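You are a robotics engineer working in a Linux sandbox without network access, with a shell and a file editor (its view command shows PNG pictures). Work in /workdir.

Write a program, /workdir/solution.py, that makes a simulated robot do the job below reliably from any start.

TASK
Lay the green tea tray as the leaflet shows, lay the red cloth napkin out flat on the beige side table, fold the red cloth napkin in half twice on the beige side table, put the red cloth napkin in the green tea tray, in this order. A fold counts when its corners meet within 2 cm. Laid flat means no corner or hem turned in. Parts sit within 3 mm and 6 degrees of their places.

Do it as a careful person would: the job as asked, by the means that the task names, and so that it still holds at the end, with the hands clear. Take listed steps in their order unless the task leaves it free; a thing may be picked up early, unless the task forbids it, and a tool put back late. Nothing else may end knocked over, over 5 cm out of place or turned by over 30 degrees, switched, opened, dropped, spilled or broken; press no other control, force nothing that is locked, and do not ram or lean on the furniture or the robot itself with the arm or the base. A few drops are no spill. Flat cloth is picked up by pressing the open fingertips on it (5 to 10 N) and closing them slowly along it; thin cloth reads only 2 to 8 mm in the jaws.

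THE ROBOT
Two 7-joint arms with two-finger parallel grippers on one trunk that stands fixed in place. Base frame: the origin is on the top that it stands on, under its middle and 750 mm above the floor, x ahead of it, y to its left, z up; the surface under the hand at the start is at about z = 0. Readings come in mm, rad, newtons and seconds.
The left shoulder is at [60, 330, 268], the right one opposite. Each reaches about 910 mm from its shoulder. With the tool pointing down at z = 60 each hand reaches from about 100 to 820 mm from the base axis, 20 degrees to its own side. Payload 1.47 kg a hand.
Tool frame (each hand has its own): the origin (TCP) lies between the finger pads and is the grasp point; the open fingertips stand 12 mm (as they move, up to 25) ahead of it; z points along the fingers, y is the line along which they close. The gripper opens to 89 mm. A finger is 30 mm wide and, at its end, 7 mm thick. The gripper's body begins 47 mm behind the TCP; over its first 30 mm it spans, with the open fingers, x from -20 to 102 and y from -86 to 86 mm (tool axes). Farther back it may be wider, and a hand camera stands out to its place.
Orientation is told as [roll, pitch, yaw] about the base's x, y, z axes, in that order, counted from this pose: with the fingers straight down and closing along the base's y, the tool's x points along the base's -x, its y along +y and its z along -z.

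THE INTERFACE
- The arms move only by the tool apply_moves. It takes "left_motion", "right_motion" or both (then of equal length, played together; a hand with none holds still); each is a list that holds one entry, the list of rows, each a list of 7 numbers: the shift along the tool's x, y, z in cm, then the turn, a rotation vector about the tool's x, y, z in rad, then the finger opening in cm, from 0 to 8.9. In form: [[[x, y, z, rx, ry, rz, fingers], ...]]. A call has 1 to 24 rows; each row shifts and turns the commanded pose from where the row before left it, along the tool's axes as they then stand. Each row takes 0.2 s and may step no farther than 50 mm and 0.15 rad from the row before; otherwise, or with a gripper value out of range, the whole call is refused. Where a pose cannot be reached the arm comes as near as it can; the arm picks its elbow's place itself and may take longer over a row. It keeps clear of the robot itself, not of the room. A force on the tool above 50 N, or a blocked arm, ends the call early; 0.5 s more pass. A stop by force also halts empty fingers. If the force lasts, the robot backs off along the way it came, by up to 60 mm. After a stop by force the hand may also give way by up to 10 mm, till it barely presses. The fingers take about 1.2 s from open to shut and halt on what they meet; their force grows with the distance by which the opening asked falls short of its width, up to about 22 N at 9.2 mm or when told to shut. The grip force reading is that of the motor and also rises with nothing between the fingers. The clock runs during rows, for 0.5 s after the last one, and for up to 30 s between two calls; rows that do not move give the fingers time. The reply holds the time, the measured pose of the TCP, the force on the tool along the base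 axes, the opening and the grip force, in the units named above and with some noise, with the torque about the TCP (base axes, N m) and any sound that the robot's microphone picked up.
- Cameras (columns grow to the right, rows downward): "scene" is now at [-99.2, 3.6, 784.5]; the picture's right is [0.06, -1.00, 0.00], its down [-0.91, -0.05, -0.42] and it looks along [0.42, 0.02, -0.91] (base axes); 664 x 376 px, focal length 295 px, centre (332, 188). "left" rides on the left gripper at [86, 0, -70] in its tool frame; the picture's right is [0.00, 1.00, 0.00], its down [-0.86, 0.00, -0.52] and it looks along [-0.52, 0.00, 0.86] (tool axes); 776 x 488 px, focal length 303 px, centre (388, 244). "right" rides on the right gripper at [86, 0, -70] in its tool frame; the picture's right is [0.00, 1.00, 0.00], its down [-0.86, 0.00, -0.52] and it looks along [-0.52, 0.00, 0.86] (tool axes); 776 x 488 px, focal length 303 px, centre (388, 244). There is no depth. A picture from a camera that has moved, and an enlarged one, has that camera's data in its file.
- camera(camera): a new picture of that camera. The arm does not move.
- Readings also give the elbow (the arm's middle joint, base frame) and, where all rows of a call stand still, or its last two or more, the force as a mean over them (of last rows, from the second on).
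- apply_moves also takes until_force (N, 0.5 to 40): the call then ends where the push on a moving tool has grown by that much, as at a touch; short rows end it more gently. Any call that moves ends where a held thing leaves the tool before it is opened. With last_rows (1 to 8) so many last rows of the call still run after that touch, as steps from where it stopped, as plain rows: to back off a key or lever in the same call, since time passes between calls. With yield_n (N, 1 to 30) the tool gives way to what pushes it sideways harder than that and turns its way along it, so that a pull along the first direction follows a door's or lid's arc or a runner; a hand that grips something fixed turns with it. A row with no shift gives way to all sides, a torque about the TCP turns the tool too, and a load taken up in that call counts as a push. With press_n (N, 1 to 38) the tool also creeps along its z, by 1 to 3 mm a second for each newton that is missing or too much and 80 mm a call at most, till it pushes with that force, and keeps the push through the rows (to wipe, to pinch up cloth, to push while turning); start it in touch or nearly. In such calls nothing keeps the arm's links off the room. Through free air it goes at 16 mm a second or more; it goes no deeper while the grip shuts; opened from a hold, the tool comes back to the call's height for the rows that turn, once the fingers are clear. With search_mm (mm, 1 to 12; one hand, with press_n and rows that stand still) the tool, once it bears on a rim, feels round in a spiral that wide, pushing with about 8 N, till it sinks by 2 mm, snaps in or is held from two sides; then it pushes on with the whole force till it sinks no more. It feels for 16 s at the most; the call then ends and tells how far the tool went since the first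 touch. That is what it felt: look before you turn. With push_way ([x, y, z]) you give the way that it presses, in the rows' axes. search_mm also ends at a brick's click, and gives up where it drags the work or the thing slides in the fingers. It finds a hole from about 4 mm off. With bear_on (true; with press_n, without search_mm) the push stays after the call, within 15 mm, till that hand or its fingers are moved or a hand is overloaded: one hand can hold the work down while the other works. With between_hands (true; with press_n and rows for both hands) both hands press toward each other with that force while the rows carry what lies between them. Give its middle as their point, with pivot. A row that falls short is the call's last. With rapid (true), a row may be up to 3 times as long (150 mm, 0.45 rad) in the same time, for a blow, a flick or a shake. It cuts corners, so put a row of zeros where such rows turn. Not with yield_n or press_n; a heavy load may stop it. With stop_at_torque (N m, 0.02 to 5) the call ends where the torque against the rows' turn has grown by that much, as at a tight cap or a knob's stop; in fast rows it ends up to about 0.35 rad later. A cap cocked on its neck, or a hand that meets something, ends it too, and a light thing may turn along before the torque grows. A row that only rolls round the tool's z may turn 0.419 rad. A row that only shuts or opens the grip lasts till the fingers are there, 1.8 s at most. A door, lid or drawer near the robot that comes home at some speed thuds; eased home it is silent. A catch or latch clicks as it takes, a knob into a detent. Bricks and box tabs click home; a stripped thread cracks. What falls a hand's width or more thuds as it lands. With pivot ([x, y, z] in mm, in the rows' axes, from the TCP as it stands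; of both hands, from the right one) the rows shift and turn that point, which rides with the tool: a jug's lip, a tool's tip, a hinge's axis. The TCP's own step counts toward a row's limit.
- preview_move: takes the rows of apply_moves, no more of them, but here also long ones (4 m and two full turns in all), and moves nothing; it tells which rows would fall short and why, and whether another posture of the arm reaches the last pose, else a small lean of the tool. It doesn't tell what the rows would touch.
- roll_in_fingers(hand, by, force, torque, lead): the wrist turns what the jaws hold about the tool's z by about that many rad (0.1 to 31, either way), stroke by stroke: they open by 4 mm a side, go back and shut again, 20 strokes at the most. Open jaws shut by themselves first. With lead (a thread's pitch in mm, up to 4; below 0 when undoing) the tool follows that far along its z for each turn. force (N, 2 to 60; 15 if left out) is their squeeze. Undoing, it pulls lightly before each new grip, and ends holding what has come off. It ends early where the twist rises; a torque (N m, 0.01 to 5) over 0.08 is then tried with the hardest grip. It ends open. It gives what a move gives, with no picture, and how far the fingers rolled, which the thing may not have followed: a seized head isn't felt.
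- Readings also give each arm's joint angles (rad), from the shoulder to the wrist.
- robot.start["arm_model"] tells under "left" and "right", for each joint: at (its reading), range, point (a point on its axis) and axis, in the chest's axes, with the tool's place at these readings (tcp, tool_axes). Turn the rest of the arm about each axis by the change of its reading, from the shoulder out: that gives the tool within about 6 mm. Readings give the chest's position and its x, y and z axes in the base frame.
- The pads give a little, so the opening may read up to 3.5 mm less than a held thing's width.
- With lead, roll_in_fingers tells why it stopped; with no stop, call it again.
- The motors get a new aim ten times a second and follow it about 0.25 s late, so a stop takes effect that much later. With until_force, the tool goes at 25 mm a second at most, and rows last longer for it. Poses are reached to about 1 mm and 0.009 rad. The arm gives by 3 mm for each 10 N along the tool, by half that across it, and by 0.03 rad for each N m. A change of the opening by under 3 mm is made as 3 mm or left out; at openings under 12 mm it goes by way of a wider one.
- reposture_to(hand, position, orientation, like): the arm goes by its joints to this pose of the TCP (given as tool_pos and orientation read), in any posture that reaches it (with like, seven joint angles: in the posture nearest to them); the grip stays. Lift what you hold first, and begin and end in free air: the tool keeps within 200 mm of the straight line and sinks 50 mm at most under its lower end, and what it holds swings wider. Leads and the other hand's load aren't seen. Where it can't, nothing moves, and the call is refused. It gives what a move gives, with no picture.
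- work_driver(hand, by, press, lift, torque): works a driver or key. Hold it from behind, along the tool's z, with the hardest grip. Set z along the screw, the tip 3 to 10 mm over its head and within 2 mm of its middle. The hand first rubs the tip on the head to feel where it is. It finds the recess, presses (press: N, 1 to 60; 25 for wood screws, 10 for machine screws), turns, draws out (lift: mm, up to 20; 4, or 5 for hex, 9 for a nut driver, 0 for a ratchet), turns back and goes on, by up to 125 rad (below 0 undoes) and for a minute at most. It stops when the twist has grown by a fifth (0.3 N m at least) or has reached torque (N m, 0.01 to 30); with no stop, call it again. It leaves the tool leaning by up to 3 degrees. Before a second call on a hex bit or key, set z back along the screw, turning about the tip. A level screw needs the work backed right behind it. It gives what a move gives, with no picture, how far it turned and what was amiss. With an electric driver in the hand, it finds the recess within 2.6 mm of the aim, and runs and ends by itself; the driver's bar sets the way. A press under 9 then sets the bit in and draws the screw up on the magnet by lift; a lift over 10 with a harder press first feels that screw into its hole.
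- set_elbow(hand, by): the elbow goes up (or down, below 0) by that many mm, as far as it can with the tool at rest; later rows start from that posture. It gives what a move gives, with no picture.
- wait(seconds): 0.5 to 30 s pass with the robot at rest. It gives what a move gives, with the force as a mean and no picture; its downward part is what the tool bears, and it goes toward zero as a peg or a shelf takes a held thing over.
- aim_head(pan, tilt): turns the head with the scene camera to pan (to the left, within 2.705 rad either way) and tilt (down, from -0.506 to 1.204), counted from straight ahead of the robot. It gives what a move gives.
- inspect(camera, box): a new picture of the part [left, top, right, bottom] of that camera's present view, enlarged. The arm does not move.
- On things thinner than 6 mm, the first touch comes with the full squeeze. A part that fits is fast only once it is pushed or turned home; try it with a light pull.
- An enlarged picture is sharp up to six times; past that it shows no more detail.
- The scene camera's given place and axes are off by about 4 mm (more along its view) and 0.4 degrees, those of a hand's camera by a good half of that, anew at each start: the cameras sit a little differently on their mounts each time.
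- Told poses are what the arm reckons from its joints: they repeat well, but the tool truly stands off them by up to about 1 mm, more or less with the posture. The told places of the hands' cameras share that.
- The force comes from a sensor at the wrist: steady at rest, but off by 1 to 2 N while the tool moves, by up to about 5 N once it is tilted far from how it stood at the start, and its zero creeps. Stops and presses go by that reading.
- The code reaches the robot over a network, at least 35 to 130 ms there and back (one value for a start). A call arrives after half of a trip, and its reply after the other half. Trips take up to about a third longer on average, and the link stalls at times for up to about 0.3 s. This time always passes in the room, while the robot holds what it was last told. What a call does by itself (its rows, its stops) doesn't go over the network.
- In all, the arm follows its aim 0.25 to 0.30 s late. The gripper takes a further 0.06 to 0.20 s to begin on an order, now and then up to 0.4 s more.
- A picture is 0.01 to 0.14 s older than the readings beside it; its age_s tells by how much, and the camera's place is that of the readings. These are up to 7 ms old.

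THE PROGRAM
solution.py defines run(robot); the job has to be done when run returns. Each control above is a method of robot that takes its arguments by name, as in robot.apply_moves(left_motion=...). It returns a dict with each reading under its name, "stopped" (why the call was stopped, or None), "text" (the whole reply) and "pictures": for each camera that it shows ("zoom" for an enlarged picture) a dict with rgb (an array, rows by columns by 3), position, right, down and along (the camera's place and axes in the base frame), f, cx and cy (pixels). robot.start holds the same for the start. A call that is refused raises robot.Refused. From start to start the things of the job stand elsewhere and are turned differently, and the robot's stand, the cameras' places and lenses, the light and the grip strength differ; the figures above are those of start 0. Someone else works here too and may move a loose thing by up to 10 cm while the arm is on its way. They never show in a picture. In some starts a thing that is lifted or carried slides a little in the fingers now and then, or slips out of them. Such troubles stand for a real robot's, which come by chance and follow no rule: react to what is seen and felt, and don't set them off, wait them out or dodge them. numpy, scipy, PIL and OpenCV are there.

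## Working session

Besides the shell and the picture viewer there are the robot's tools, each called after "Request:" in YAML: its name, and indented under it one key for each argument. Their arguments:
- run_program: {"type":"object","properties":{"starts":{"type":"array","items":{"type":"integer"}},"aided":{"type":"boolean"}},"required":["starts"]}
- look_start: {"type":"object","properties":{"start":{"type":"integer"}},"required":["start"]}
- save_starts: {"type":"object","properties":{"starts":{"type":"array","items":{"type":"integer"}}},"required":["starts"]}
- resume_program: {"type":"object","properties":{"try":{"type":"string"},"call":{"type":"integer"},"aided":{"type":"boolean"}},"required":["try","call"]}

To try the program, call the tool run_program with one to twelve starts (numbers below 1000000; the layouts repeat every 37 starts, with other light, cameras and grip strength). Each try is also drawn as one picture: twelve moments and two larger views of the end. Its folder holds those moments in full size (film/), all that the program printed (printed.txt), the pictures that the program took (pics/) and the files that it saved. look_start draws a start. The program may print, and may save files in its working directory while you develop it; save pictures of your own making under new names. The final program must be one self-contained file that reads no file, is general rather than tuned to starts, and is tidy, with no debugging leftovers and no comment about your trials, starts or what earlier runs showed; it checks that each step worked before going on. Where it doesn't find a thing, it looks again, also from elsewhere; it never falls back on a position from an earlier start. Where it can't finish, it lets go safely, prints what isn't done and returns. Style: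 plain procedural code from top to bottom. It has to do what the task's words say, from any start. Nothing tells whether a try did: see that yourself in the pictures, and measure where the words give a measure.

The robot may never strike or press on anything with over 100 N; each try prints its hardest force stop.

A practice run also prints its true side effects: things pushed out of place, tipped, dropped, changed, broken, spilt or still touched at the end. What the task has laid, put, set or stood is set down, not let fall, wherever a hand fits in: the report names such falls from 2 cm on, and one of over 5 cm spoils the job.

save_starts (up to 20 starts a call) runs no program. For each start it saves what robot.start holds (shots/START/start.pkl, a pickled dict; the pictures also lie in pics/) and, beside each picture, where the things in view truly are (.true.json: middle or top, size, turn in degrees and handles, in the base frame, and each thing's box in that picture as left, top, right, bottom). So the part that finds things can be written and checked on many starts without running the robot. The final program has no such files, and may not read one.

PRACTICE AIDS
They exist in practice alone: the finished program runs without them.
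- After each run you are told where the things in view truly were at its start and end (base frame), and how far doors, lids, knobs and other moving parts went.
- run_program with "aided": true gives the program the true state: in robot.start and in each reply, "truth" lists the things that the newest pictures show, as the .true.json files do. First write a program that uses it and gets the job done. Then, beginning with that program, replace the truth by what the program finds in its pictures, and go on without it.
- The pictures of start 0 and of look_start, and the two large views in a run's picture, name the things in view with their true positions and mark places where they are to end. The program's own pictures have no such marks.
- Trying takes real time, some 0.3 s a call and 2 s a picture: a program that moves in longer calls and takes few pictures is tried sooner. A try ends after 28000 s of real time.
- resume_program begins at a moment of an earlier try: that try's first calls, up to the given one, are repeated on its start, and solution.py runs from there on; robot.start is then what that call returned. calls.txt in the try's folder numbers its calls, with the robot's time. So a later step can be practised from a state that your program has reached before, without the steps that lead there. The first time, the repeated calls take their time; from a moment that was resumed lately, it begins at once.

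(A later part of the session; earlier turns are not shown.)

```bash
cd /workdir; cat src/fold.py src/see.py; cat views.py
```

```text
# ---------------------------------------------------------------- folding the napkin and putting it in the tray

def closer_stripe(hand, stripe, inset, yaw, gap):
    """Hover over the end of a stripe and find it again from there; None if it has gone."""
    shape = hover(hand, stripe[0] + inset * heading(stripe[1]), yaw, gap)
    return None if shape is None else find_stripe(shape, *stripe, 12.0, 0.12)


def fold_once(shape):
    """Pinch up both ends of the middle stripe, let the halves hang side by side and lay them down.

    Returns whether the napkin lay so that it could be tried.
    """
    middle, line, _, _ = box_of(shape)
    line = np.pi / 2 + wrap(4 * line) / 4
    sides, way, spots, holds = {"left": 1, "right": -1}, line - np.pi / 2, {}, {}
    stripes = {h: find_stripe(shape, middle + s * SIDE / 2 * heading(line), way - s * np.pi / 2) for h, s in sides.items()}
    if any(s is None for s in stripes.values()) or not both_fit(*(p + 13 * heading(w) for p, w in stripes.values())):
        return False
    lane = find_lane(sides, 146.0, FOLD, 0.0, 0.3, (SIDE / 2, SIDE), work_spot())
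    make_way(stripes["left"][0])
    for hand, side in sides.items():
        yaw = either_way(hand, stripes[hand][0], line, lane[1] - way, lane_ends(lane, side * 146.0))
        stripe = closer_stripe(hand, stripes[hand], 13.0, yaw, 38.0)
        if stripe is None:
            return True
        spots[hand], holds[hand] = stripe[0] + 13 * heading(stripe[1]) - 1.0 * heading(way), (side, yaw - way, 0.0)
    widths = pinch(spots, 38.0)
    for h in HANDS: keep(tag("fold1_" + h[0]), picture(h))
    if widths.min() < 1.7 or widths.max() > 6:
        unpinch(HANDS, 38.0)
        return True
    middle, way, half = held_line(sides, lane)
    if bear(holds, lifting(middle, way, half - 1, lane, half - 2)):
        half = stretch(320.0) / 2 - 3
        leaves("hang1", lane[1])
        if bear(holds, landing(lane, half)):
            leave(HANDS, lane[1])
            now["napkin"], now["folds"] = lane[0] - 75 * heading(lane[1]), [lane[1]]
            return True
    give_up_hold(HANDS)
    return True


def folded_once(shape):
    _, _, (length, breadth), full = box_of(shape)
    return len(now["folds"]) == 1 and 303 < length < 326 and 143 < breadth < 163 and full > 0.945


def pinch_both_layers(hand, xy, across, gap):
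    """Pinch the strip, again a little aside or wider where the ridge does not close up or has only one layer."""
    shifts = [0.0, -4.0, 4.0]
    for _ in range(3):
        held = pinch({hand: xy + shifts[0] * heading(across)}, gap)[0]
        if 2.15 < held < 6:
            return True
        unpinch([hand], gap, 0.0, 30.0)
        shifts, gap = (shifts[1:], gap) if held >= 6 else (shifts, gap + 8)
    return False


def fold_again(strip):
    """Pinch up the strip's middle, at its open edge and at its spine, and lay the halves down toward the tray.

    Returns whether the strip lay so that it could be tried.
    """
    middle, line, (_, breadth), _ = box_of(strip)
    way = wrap(2 * line + np.pi) / 2 - np.pi / 2
    inward, sides = way + np.pi / 2, {"left": 1, "right": -1}
    edge = find_stripe(strip, middle - breadth / 2 * heading(inward), inward)
    if edge is None or abs(inward) > 0.6 or min(slack(h, middle + s * 64 * heading(inward)) for h, s in sides.items()) < 0:
        return False
    lane = find_lane(sides, 63.0, FOLD, -np.pi / 2, 0.3, (SIDE / 2, SIDE / 2), (400.0, max(now["row"][1] + 380, 30.0)), (0.15, 0.1))
    take_turn("right")
    yaws = {h: unwrapped(h, middle, inward + (s + 1) * np.pi / 2) for h, s in sides.items()}
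    edge = closer_stripe("right", edge, 15.0, yaws["right"], 66.0)
    if edge is None or not pinch_both_layers("right", edge[0] + 15 * heading(edge[1]), way, 66.0):
        return True
    leaves("pinched", way)
    keep(tag("pinched_r"), picture("right"))
    open_end = fingertips("right")
    move({"right": [held_at(open_end, lean_to(way, 0.5))]})
    spine = open_end[:2] + max(breadth - 30, 122) * heading(edge[1])
    travel("left", at(spine - 110 * heading(way) + 25 * heading(inward), 140.0), yaws["left"], then=[{"p": at(spine, 27.0)}], grip=58.0)
    move({"left": [{"p": at(spine + 20 * heading(inward), 90.0)}, {"p": at(spine, 70.0)}]}, 12.0, until_force=6.0)
    keep(tag("spine_l"), picture("left"))
    holds = {h: (s, yaws[h] - way, -0.25 * s) for h, s in sides.items()}
    if pinch_both_layers("left", spine, way, 58.0):
        leaves("both", way)
        middle, way, half = held_line(sides, lane)
        if bear(holds, [(middle, way, half, 10.0)] + lifting(middle, way, half, lane, half)) and not leaves("hang2", lane[1]) and bear(holds, landing(lane, half)):
            leaves("laid2", lane[1])
            part_hands(lane[1])
            now["napkin"], now["folds"] = lane[0] - 75 * heading(lane[1]), [lane[1] + np.pi / 2, lane[1]]
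            return True
    glide({h: [{"p": at(position(h), min(position(h)[2], 60.0))}] for h in HANDS}, 25.0)
    part_hands(way)
    return True


def part_hands(way):
    """Let go with two hands that stand close together, and take them apart."""
    move({h: [{"grip": 22.0, "rows": 2}] for h in HANDS})
    move({h: [{"p": position(h) - 40 * attitude(h)[:, 2], "step": 12}, {"p": apart(h, 40.0) - 110 * attitude(h)[:, 2]}] for h in HANDS})
    go("left", p=position("left") + at(-150 * heading(way), 60), lean=(0.0, 0.0))


def folded_twice(shape):
    _, _, sides, full = box_of(shape)
    return len(now["folds"]) == 2 and 128 < sides[1] and sides[0] < 166 and full > 0.9


def front_of(shape):
    """The middle of the folded napkin's last fold, and the way that this side faces."""
    middle, line, _, _ = box_of(shape)
    way = now["folds"][1] + wrap(4 * (line - now["folds"][1])) / 4
    covered = read(shape, "patch", in_frame(middle, way, np.arange(0.0, 130.0, 0.5)[:, None], [-15, 0, 15]))
    return middle + 0.5 * covered.mean(1).sum() * heading(way), way


def take_ridge(spot):
    """Close the right hand on the ridge that the last fold has left standing, lower each time that it comes up empty."""
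    for height in (10.0, 5.0):
        move({"right": [{"p": at(spot, 70.0), "grip": 50.0}, {"p": at(spot, height + tips_ahead(20.0)), "step": 12}]})
        go("right", grip=14.0, rows=3)
        go("right", grip=6.0)
        go("right", grip=0.0)
        leaves("ridge", -np.pi / 2)
        if width("right") > 1.3:
            return True
    return False


def draw_into_tray(shape):
    """Take the napkin by the ridge of its last fold and draw it, low, over the tray's rim."""
    front, way = front_of(shape)
    take_turn("right")
    closer = hover("right", front - 8 * heading(way), way - np.pi / 2, 50.0)
    if closer is None or np.linalg.norm(front_of(closer)[0] - front) > 20:
        return
    spot = front - 8 * heading(way)
    into = now["row"][2] - np.pi / 2
    entry = in_frame(now["row"][:2], into, -TRAY[1] - 25, -140.0)
    pull = np.linalg.norm(entry - spot) / 3
    t = np.linspace(0, 1, 7)[1:, None]
    curve = (1 - t) ** 2 * ((1 + 2 * t) * spot + 3 * t * pull * heading(way)) + t ** 2 * ((3 - 2 * t) * entry - 3 * (1 - t) * pull * heading(into))
    ways = [np.arctan2(*(b - a)[::-1]) for a, b in zip([spot, *curve], [*curve[1:], entry + 30 * heading(into)])]
    frames = [(p, w, 0.0, 40.0) for p, w in zip(curve, ways)] + [(entry + d * heading(into), into, 0.0, z) for d, z in ((60, 40), (200, 26), (235, 22))]
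    holds = {"right": (0, unwrapped("right", spot, way - np.pi / 2) - way, 0.0)}
    if take_ridge(spot):
        bear(holds, frames, 15.0)
        turned = yaw_and_lean("right")[0] + np.pi / 2
        now["napkin"], now["folds"] = position("right")[:2] - 75 * heading(turned), [turned + np.pi / 2, turned]
    leave(["right"], into, 22.0, 0.0)


def in_tray(shape):
    return on_tray(shape["outline"], 2.0).all()


def do_napkin():
    """Look at the napkin and take the step that is due, until it lies folded in the tray."""
    now["napkin"] = np.mean(now["cloth"], 0) if now["cloth"] else work_spot()
    now["cloth"], now["folds"] = [], []
    for _ in range(40):
        time_check()
        shape = view_napkin()
        if in_tray(shape):
            return folded_twice(shape)
        if folded_twice(shape):
            note("CARRY")
            draw_into_tray(shape)
        elif not ((folded_once(shape) and not note("FOLD2") and fold_again(shape)) or (lies_flat(shape) and not note("FOLD1") and fold_once(shape))):
            unfold(shape)
    return False

# ---------------------------------------------------------------- pictures

def tones(pic):
    """Brightness, redness and yellowness as logarithms, so that shade changes only the first."""
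    if "tones" not in pic:
        r, g, b = np.moveaxis(np.log(cv2.GaussianBlur(pic["rgb"].astype(np.float32), (0, 0), 0.7) + 6.0), -1, 0)
        pic["tones"] = np.dstack([(r + g + b) / 3, r - g, g - b])
    return pic["tones"]


def sample(pic, points, image=None):
    """The picture's values at points in space, and whether each of them is in view."""
    image = tones(pic) if image is None else image
    uv = project(pic, points).astype(np.float32) - 0.5
    seen = (uv[..., 0] > 0) & (uv[..., 1] > 0) & (uv[..., 0] < image.shape[1] - 1) & (uv[..., 1] < image.shape[0] - 1)
    flat = uv if uv.ndim == 3 else uv.reshape(1, -1, 2)
    values = cv2.remap(image, flat[..., 0], flat[..., 1], cv2.INTER_LINEAR, borderMode=cv2.BORDER_REPLICATE)
    return values.reshape(uv.shape[:-1] + image.shape[2:]), seen


def mesh(lo, hi, cell, z):
    x, y = np.meshgrid(np.arange(lo[0], hi[0], cell), np.arange(lo[1], hi[1], cell), indexing="ij")
    return np.dstack([x, y, np.full_like(x, z)])


def hoops(centre, radii, count=48, axes=np.eye(3)):
    """Points on circles round a centre, as an array of radii by angles by 3."""
    a = np.arange(count) * 2 * np.pi / count
    out = np.outer(np.cos(a), axes[:, 0]) + np.outer(np.sin(a), axes[:, 1])
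    return np.asarray(centre, float) + np.asarray(radii, float)[:, None, None] * out


def roundness(pic, grid, cell, radius):
    """For each cell of a level grid, how well the picture's edges form a circle round it."""
    values, seen = sample(pic, grid)
    values = cv2.GaussianBlur(values * np.float32([1, 2.5, 1.5]), (0, 0), 0.7)
    slope = (cv2.Sobel(values, -1, 0, 1) + 1j * cv2.Sobel(values, -1, 1, 0)) / (8 * cell)
    field = (slope ** 2).sum(-1) / ((abs(slope) ** 2).sum(-1) + 0.02 ** 2) * seen
    n = int(radius / cell) + 3
    offset = (np.arange(-n, n + 1)[:, None] + 1j * np.arange(-n, n + 1)) * cell
    weight = np.exp(-0.5 * ((abs(offset) - radius) / cell) ** 2)
    kernel = weight / weight.sum() * np.exp(2j * np.angle(offset))
    return sum(cv2.filter2D(part(field).astype(np.float32), -1, part(kernel), borderType=cv2.BORDER_CONSTANT) for part in (np.real, np.imag))


def peaks(score, floor, reach):
    top = (score == ndimage.maximum_filter(score, reach)) & (score > floor)
    return sorted(map(tuple, np.argwhere(top)), key=lambda i: -score[i])


def wood_tone(pic):
    """Redness and yellowness of the table in this camera; all other colours are judged against it."""
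    values, seen = sample(pic, mesh((100, -250), (650, 480), 8.0, 0.0))
    known = now["wood"].get(pic["camera"])
    centre, spread = (np.array([0.08, 0.28]), np.array([0.17, 0.18])) if known is None else (known, np.array([0.05, 0.07]))
    for _ in range(4):
        near = seen & (abs(values[..., 1:] - centre) < spread).all(-1) & (values[..., 0] > 4.2) & (values[..., 0] < 5.45)
        if near.sum() < 400:
            break
        centre, spread = np.median(values[near][:, 1:], 0), np.array([0.06, 0.08])
        now["wood"][pic["camera"]] = centre
    return centre


def tints(pic):
    """Brightness, and redness and yellowness beyond those of the table."""
    if "tints" not in pic:
        pic["tints"] = (tones(pic) - [0.0, *wood_tone(pic)]).astype(np.float32)
    return pic["tints"]


def rim_profiles(pic, centre, axes, rims):
    """Along short spokes across a thing's rims: the points, and how clear an edge lies at each (0 to 1)."""
    if "soft" not in pic:
        pic["soft"] = cv2.GaussianBlur(pic["rgb"].astype(np.float32), (0, 0), 0.7)
    points = np.hstack([hoops(centre + axes[:, 2] * height, radius + SPOKE, 72, axes) for radius, height in rims])
    values, seen = sample(pic, points, pic["soft"])
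    slope = ndimage.gaussian_filter1d(np.linalg.norm(np.gradient(values, SPOKE, axis=0), axis=-1), 1.5, axis=0)
    crest = (slope == ndimage.maximum_filter1d(slope, 7, axis=0)) & seen.all(0)
    crest[[0, -1]] = False
    return points, crest * slope ** 2 / (slope ** 2 + 10.0 ** 2 + 0.1 * slope.max(0) ** 2)


def rim_edges(pic, centre, axes, rims, window):
    """Pixels of the edges close to a thing's rims, each with its rim's radius and height."""
    points, clear = rim_profiles(pic, centre, axes, rims)
    merit = clear * np.exp(-0.5 * (SPOKE / window) ** 2)[:, None]
    best, spoke = merit.argmax(0), np.arange(merit.shape[1])
    return np.hstack([project(pic, points[best, spoke]), np.repeat(rims, 72, axis=0)])[merit[best, spoke] > 0.1]


def rim_misfit(pic, edges, centre, axes):
    d = rays(pic, edges[:, :2]) @ axes
    origin = (pic["position"] - centre) @ axes
    hit = origin[:2] + d[:, :2] * ((edges[:, 3] - origin[2]) / d[:, 2])[:, None]
    return np.linalg.norm(hit, axis=1) - edges[:, 2]


def fit_rims(pic, rims, centre, axes=np.eye(3)):
    """The foot of a round thing that is within 4 mm of centre, and the share of its rims that was seen."""
    _, clear = rim_profiles(pic, centre, axes, rims)
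    clear = ndimage.gaussian_filter1d(clear, 3.0, axis=0)
    shifts = mesh((-4, -4), (4.1, 4.1), 0.25, 0.0).reshape(-1, 3)
    along = shifts @ np.tile(hoops(np.zeros(3), [1.0], 72)[0], (len(rims), 1)).T
    index = np.rint(np.interp(along, SPOKE, np.arange(len(SPOKE)))).astype(int)
    centre = centre + axes @ shifts[clear[index, np.arange(clear.shape[1])].sum(1).argmax()]
    edges = rim_edges(pic, centre, axes, rims, 0.6)
    if len(edges) < 15:
        return centre, 0.0
    fit = least_squares(lambda q: rim_misfit(pic, edges, centre + axes[:, :2] @ q, axes), np.zeros(2), loss="cauchy", f_scale=0.3)
    return centre + axes[:, :2] @ fit.x, (abs(fit.fun) < 0.45).sum() / clear.shape[1]


def looks_like(pic, kind, foot):
    """Whether the colours on a round shape are those of this kind of part."""
    top = foot + [0, 0, PARTS[kind]["rims"][0][1]]
    (_, red, yellow), (_, rim_red, rim_yellow) = (np.median(sample(pic, hoops(top, radii), tints(pic))[0].reshape(-1, 3), 0) for radii in ([5, 9, 13], [25, 26]))
    if kind == "holder":
        return 0.11 < red < 0.35 and -0.03 < yellow < 0.3 and 0.1 < rim_red < 0.3
    if kind == "lid":
        return yellow > 0.38 and red < 0.3
    if kind == "pot":
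        wall_yellow = np.percentile(sample(pic, hoops(top, [23]), tints(pic))[0][..., 2], 75)
        return red < 0.0 and yellow < 0.0 and (rim_yellow > 0.03 or wall_yellow > 0.25)
    return red < -0.02 and yellow < -0.04 and -0.22 < rim_red < -0.02 and rim_yellow < -0.05


def find_parts(pic, kinds, lo, hi, z=0.0):
    """The upright parts whose feet are at height z within an area, best first."""
    found = []
    for kind in kinds:
        rims = PARTS[kind]["rims"]
        grid = mesh(np.asarray(lo) - 36, np.asarray(hi) + 36, 1.5, z + rims[0][1])
        score = np.mean([roundness(pic, grid, 1.5, r) for r, _ in rims], 0)
        found += [(score[c], kind, grid[c]) for c in peaks(score, 0.5, 21)[:12] if looks_like(pic, kind, at(grid[c], z))]
    parts, sights = [], []
    for score, kind, top in sorted(found, key=lambda f: -f[0]):
        if all(np.linalg.norm(on_plane(pic, pixel, top[2]) - top) > 25 for pixel in sights):
            sights.append(project(pic, top))
            parts.append({"kind": kind, "foot": fit_rims(pic, PARTS[kind]["rims"], at(top, z))[0], "score": score})
    return parts


def find_near(pic, kind, foot, span):
    """The foot of an upright part that is known to stand within a span of a point, or None."""
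    rims = PARTS[kind]["rims"]
    grid = mesh(foot[:2] - span - 36, foot[:2] + span + 36, 1.5, foot[2] + rims[0][1])
    score = np.mean([roundness(pic, grid, 1.5, r) for r, _ in rims], 0)
    best = peaks(score * (np.linalg.norm(grid[..., :2] - foot[:2], axis=-1) < span), 0.6, 21)
    return fit_rims(pic, rims, at(grid[best[0]], foot[2]))[0] if best else None


def disc(radius):
    n = int(radius)
    return (np.hypot(*np.mgrid[-n:n + 1, -n:n + 1]) <= radius + 0.3).astype(np.uint8)


def blobs(mask):
    """The connected patches of a mask, largest first."""
    labels, count = ndimage.label(mask)
    sizes = np.bincount(labels.ravel(), minlength=count + 1)[1:]
    return [labels == i + 1 for i in np.argsort(-sizes)[:6]]


def table_and_tray(pic):
    """From a wide view: the table's least and greatest x and y, and about where the tray is (None if unseen)."""
    grid = mesh((-200, -900), (1000, 950), 5.0, 0.0)
    values, seen = sample(pic, grid, tints(pic))
    red, yellow = values[..., 1], values[..., 2]
    wood = seen & (abs(red) < 0.06) & (yellow > -0.085) & (yellow < 0.2)
    top = blobs(cv2.morphologyEx(wood.astype(np.uint8), cv2.MORPH_OPEN, disc(3)))
    if not top:
        return None, None
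    lo, hi = np.percentile(grid[top[0]][:, :2], [0.2, 99.8], axis=0)
    green = seen & (red < -0.2) & (yellow > -0.55) & (yellow < 0.0) & (grid[..., 0] < hi[0] - 40) & (grid[..., 1] < hi[1] - 40)
    trays = [b for b in blobs(cv2.morphologyEx(green.astype(np.uint8), cv2.MORPH_OPEN, disc(10))) if 800 < b.sum() < 5000]
    return (lo, hi), (np.percentile(grid[trays[0]][:, :2], [1, 99], axis=0).mean(0) if trays else None)


def ring_feet(row):
    """The three rings' middles, right to left, for a row given as x, y and the way that the tray's far end points."""
    return [at(row[:2] + k * RING_PITCH * heading(row[2] + np.pi / 2), TRAY_FLOOR) for k in (-1, 0, 1)]


def find_rings(pic, near):
    """The row of three gold rings within 250 mm of a point, or None."""
    grid = mesh(near - 250, near + 250, 1.5, TRAY_FLOOR)
    score = roundness(pic, grid, 1.5, 35.6)
    spots = [fit_rims(pic, RING, grid[c])[0][:2] for c in peaks(score, 0.42, 21)[:10]]
    for middle in spots:
        for left in spots:
            if abs(np.linalg.norm(left - middle) - RING_PITCH) < 6 and left[1] > middle[1]:
                if any(np.linalg.norm(2 * middle - left - right) < 8 for right in spots):
                    return np.array([*middle, np.arctan2(*(left - middle)[::-1]) - np.pi / 2])
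    return None


def remounted(pic, mount):
    """The picture with its camera shifted and turned, in its own axes, by a small correction."""
    axes = np.column_stack([pic["right"], pic["down"], pic["along"]])
    right, down, along = (axes @ rot(mount[3:])).T
    return {**pic, "position": pic["position"] + axes @ mount[:3], "right": right, "down": down, "along": along}


def calibrate(views, rows):
    """The camera's correction and the row of rings that make several views of the rings agree, and the misfit."""
    def misfit(q, edges):
        feet = ring_feet(q[6:])
        errors = [rim_misfit(remounted(pic, q[:6]), e, feet[k], np.eye(3)) for pic, k, e in edges]
        return np.concatenate(errors + [q[:6] / [5, 5, 5, 0.008, 0.008, 0.008]])

    q = np.r_[np.zeros(6), np.mean(rows, 0)]
    for _ in range(3):
        edges = []
        for pic, row in zip(views, rows):
            seen = remounted(pic, q[:6])
            edges += [(pic, k, rim_edges(seen, fit_rims(seen, RING, foot)[0], np.eye(3), RING, 0.6)) for k, foot in enumerate(ring_feet(row))]
        q = least_squares(misfit, q, args=(edges,), loss="soft_l1", f_scale=0.3, x_scale=[1, 1, 1, 0.005, 0.005, 0.005, 1, 1, 0.01]).x
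        rows = [q[6:]] * len(views)
    return q[:6], q[6:], np.median(abs(misfit(q, edges)))

from util import *
import sys,os
# views.py cols res dirs_or_files... : all napkin views of a run
cols,res=int(sys.argv[1]),float(sys.argv[2]); half=float(os.environ.get('HALF',230))
pats=sys.argv[3:] or [max(glob.glob('runs/*'),key=os.path.getmtime)]
ims=[]
for p in pats:
  for q in sorted(glob.glob(p)):
    for f in sorted(glob.glob(q+'/*_view.pkl')) if os.path.isdir(q) else [q]:
        d=pickle.load(open(f,'rb')); sh=d['shape']; sh={**sh,'patch':sh['patch'].astype('f'),'stripes':sh['stripes'].astype('f')}
        t=[t for t in d['truth'] or [] if 'napkin' in t['name']]; t=t[0] if t else None
        im=shape_pic(sh,half,res,t,rect(d['pic'],sh['middle'],2,half,res))
        cv2.putText(im,f"{f.split('_start')[-1][:-9]} {sh['share']:.2f}"+(f"/{t['lies_open']}" if t else ''),(3,12),0,.42,(160,0,160),1); ims.append(im)
save('a',grid(ims,cols))
```

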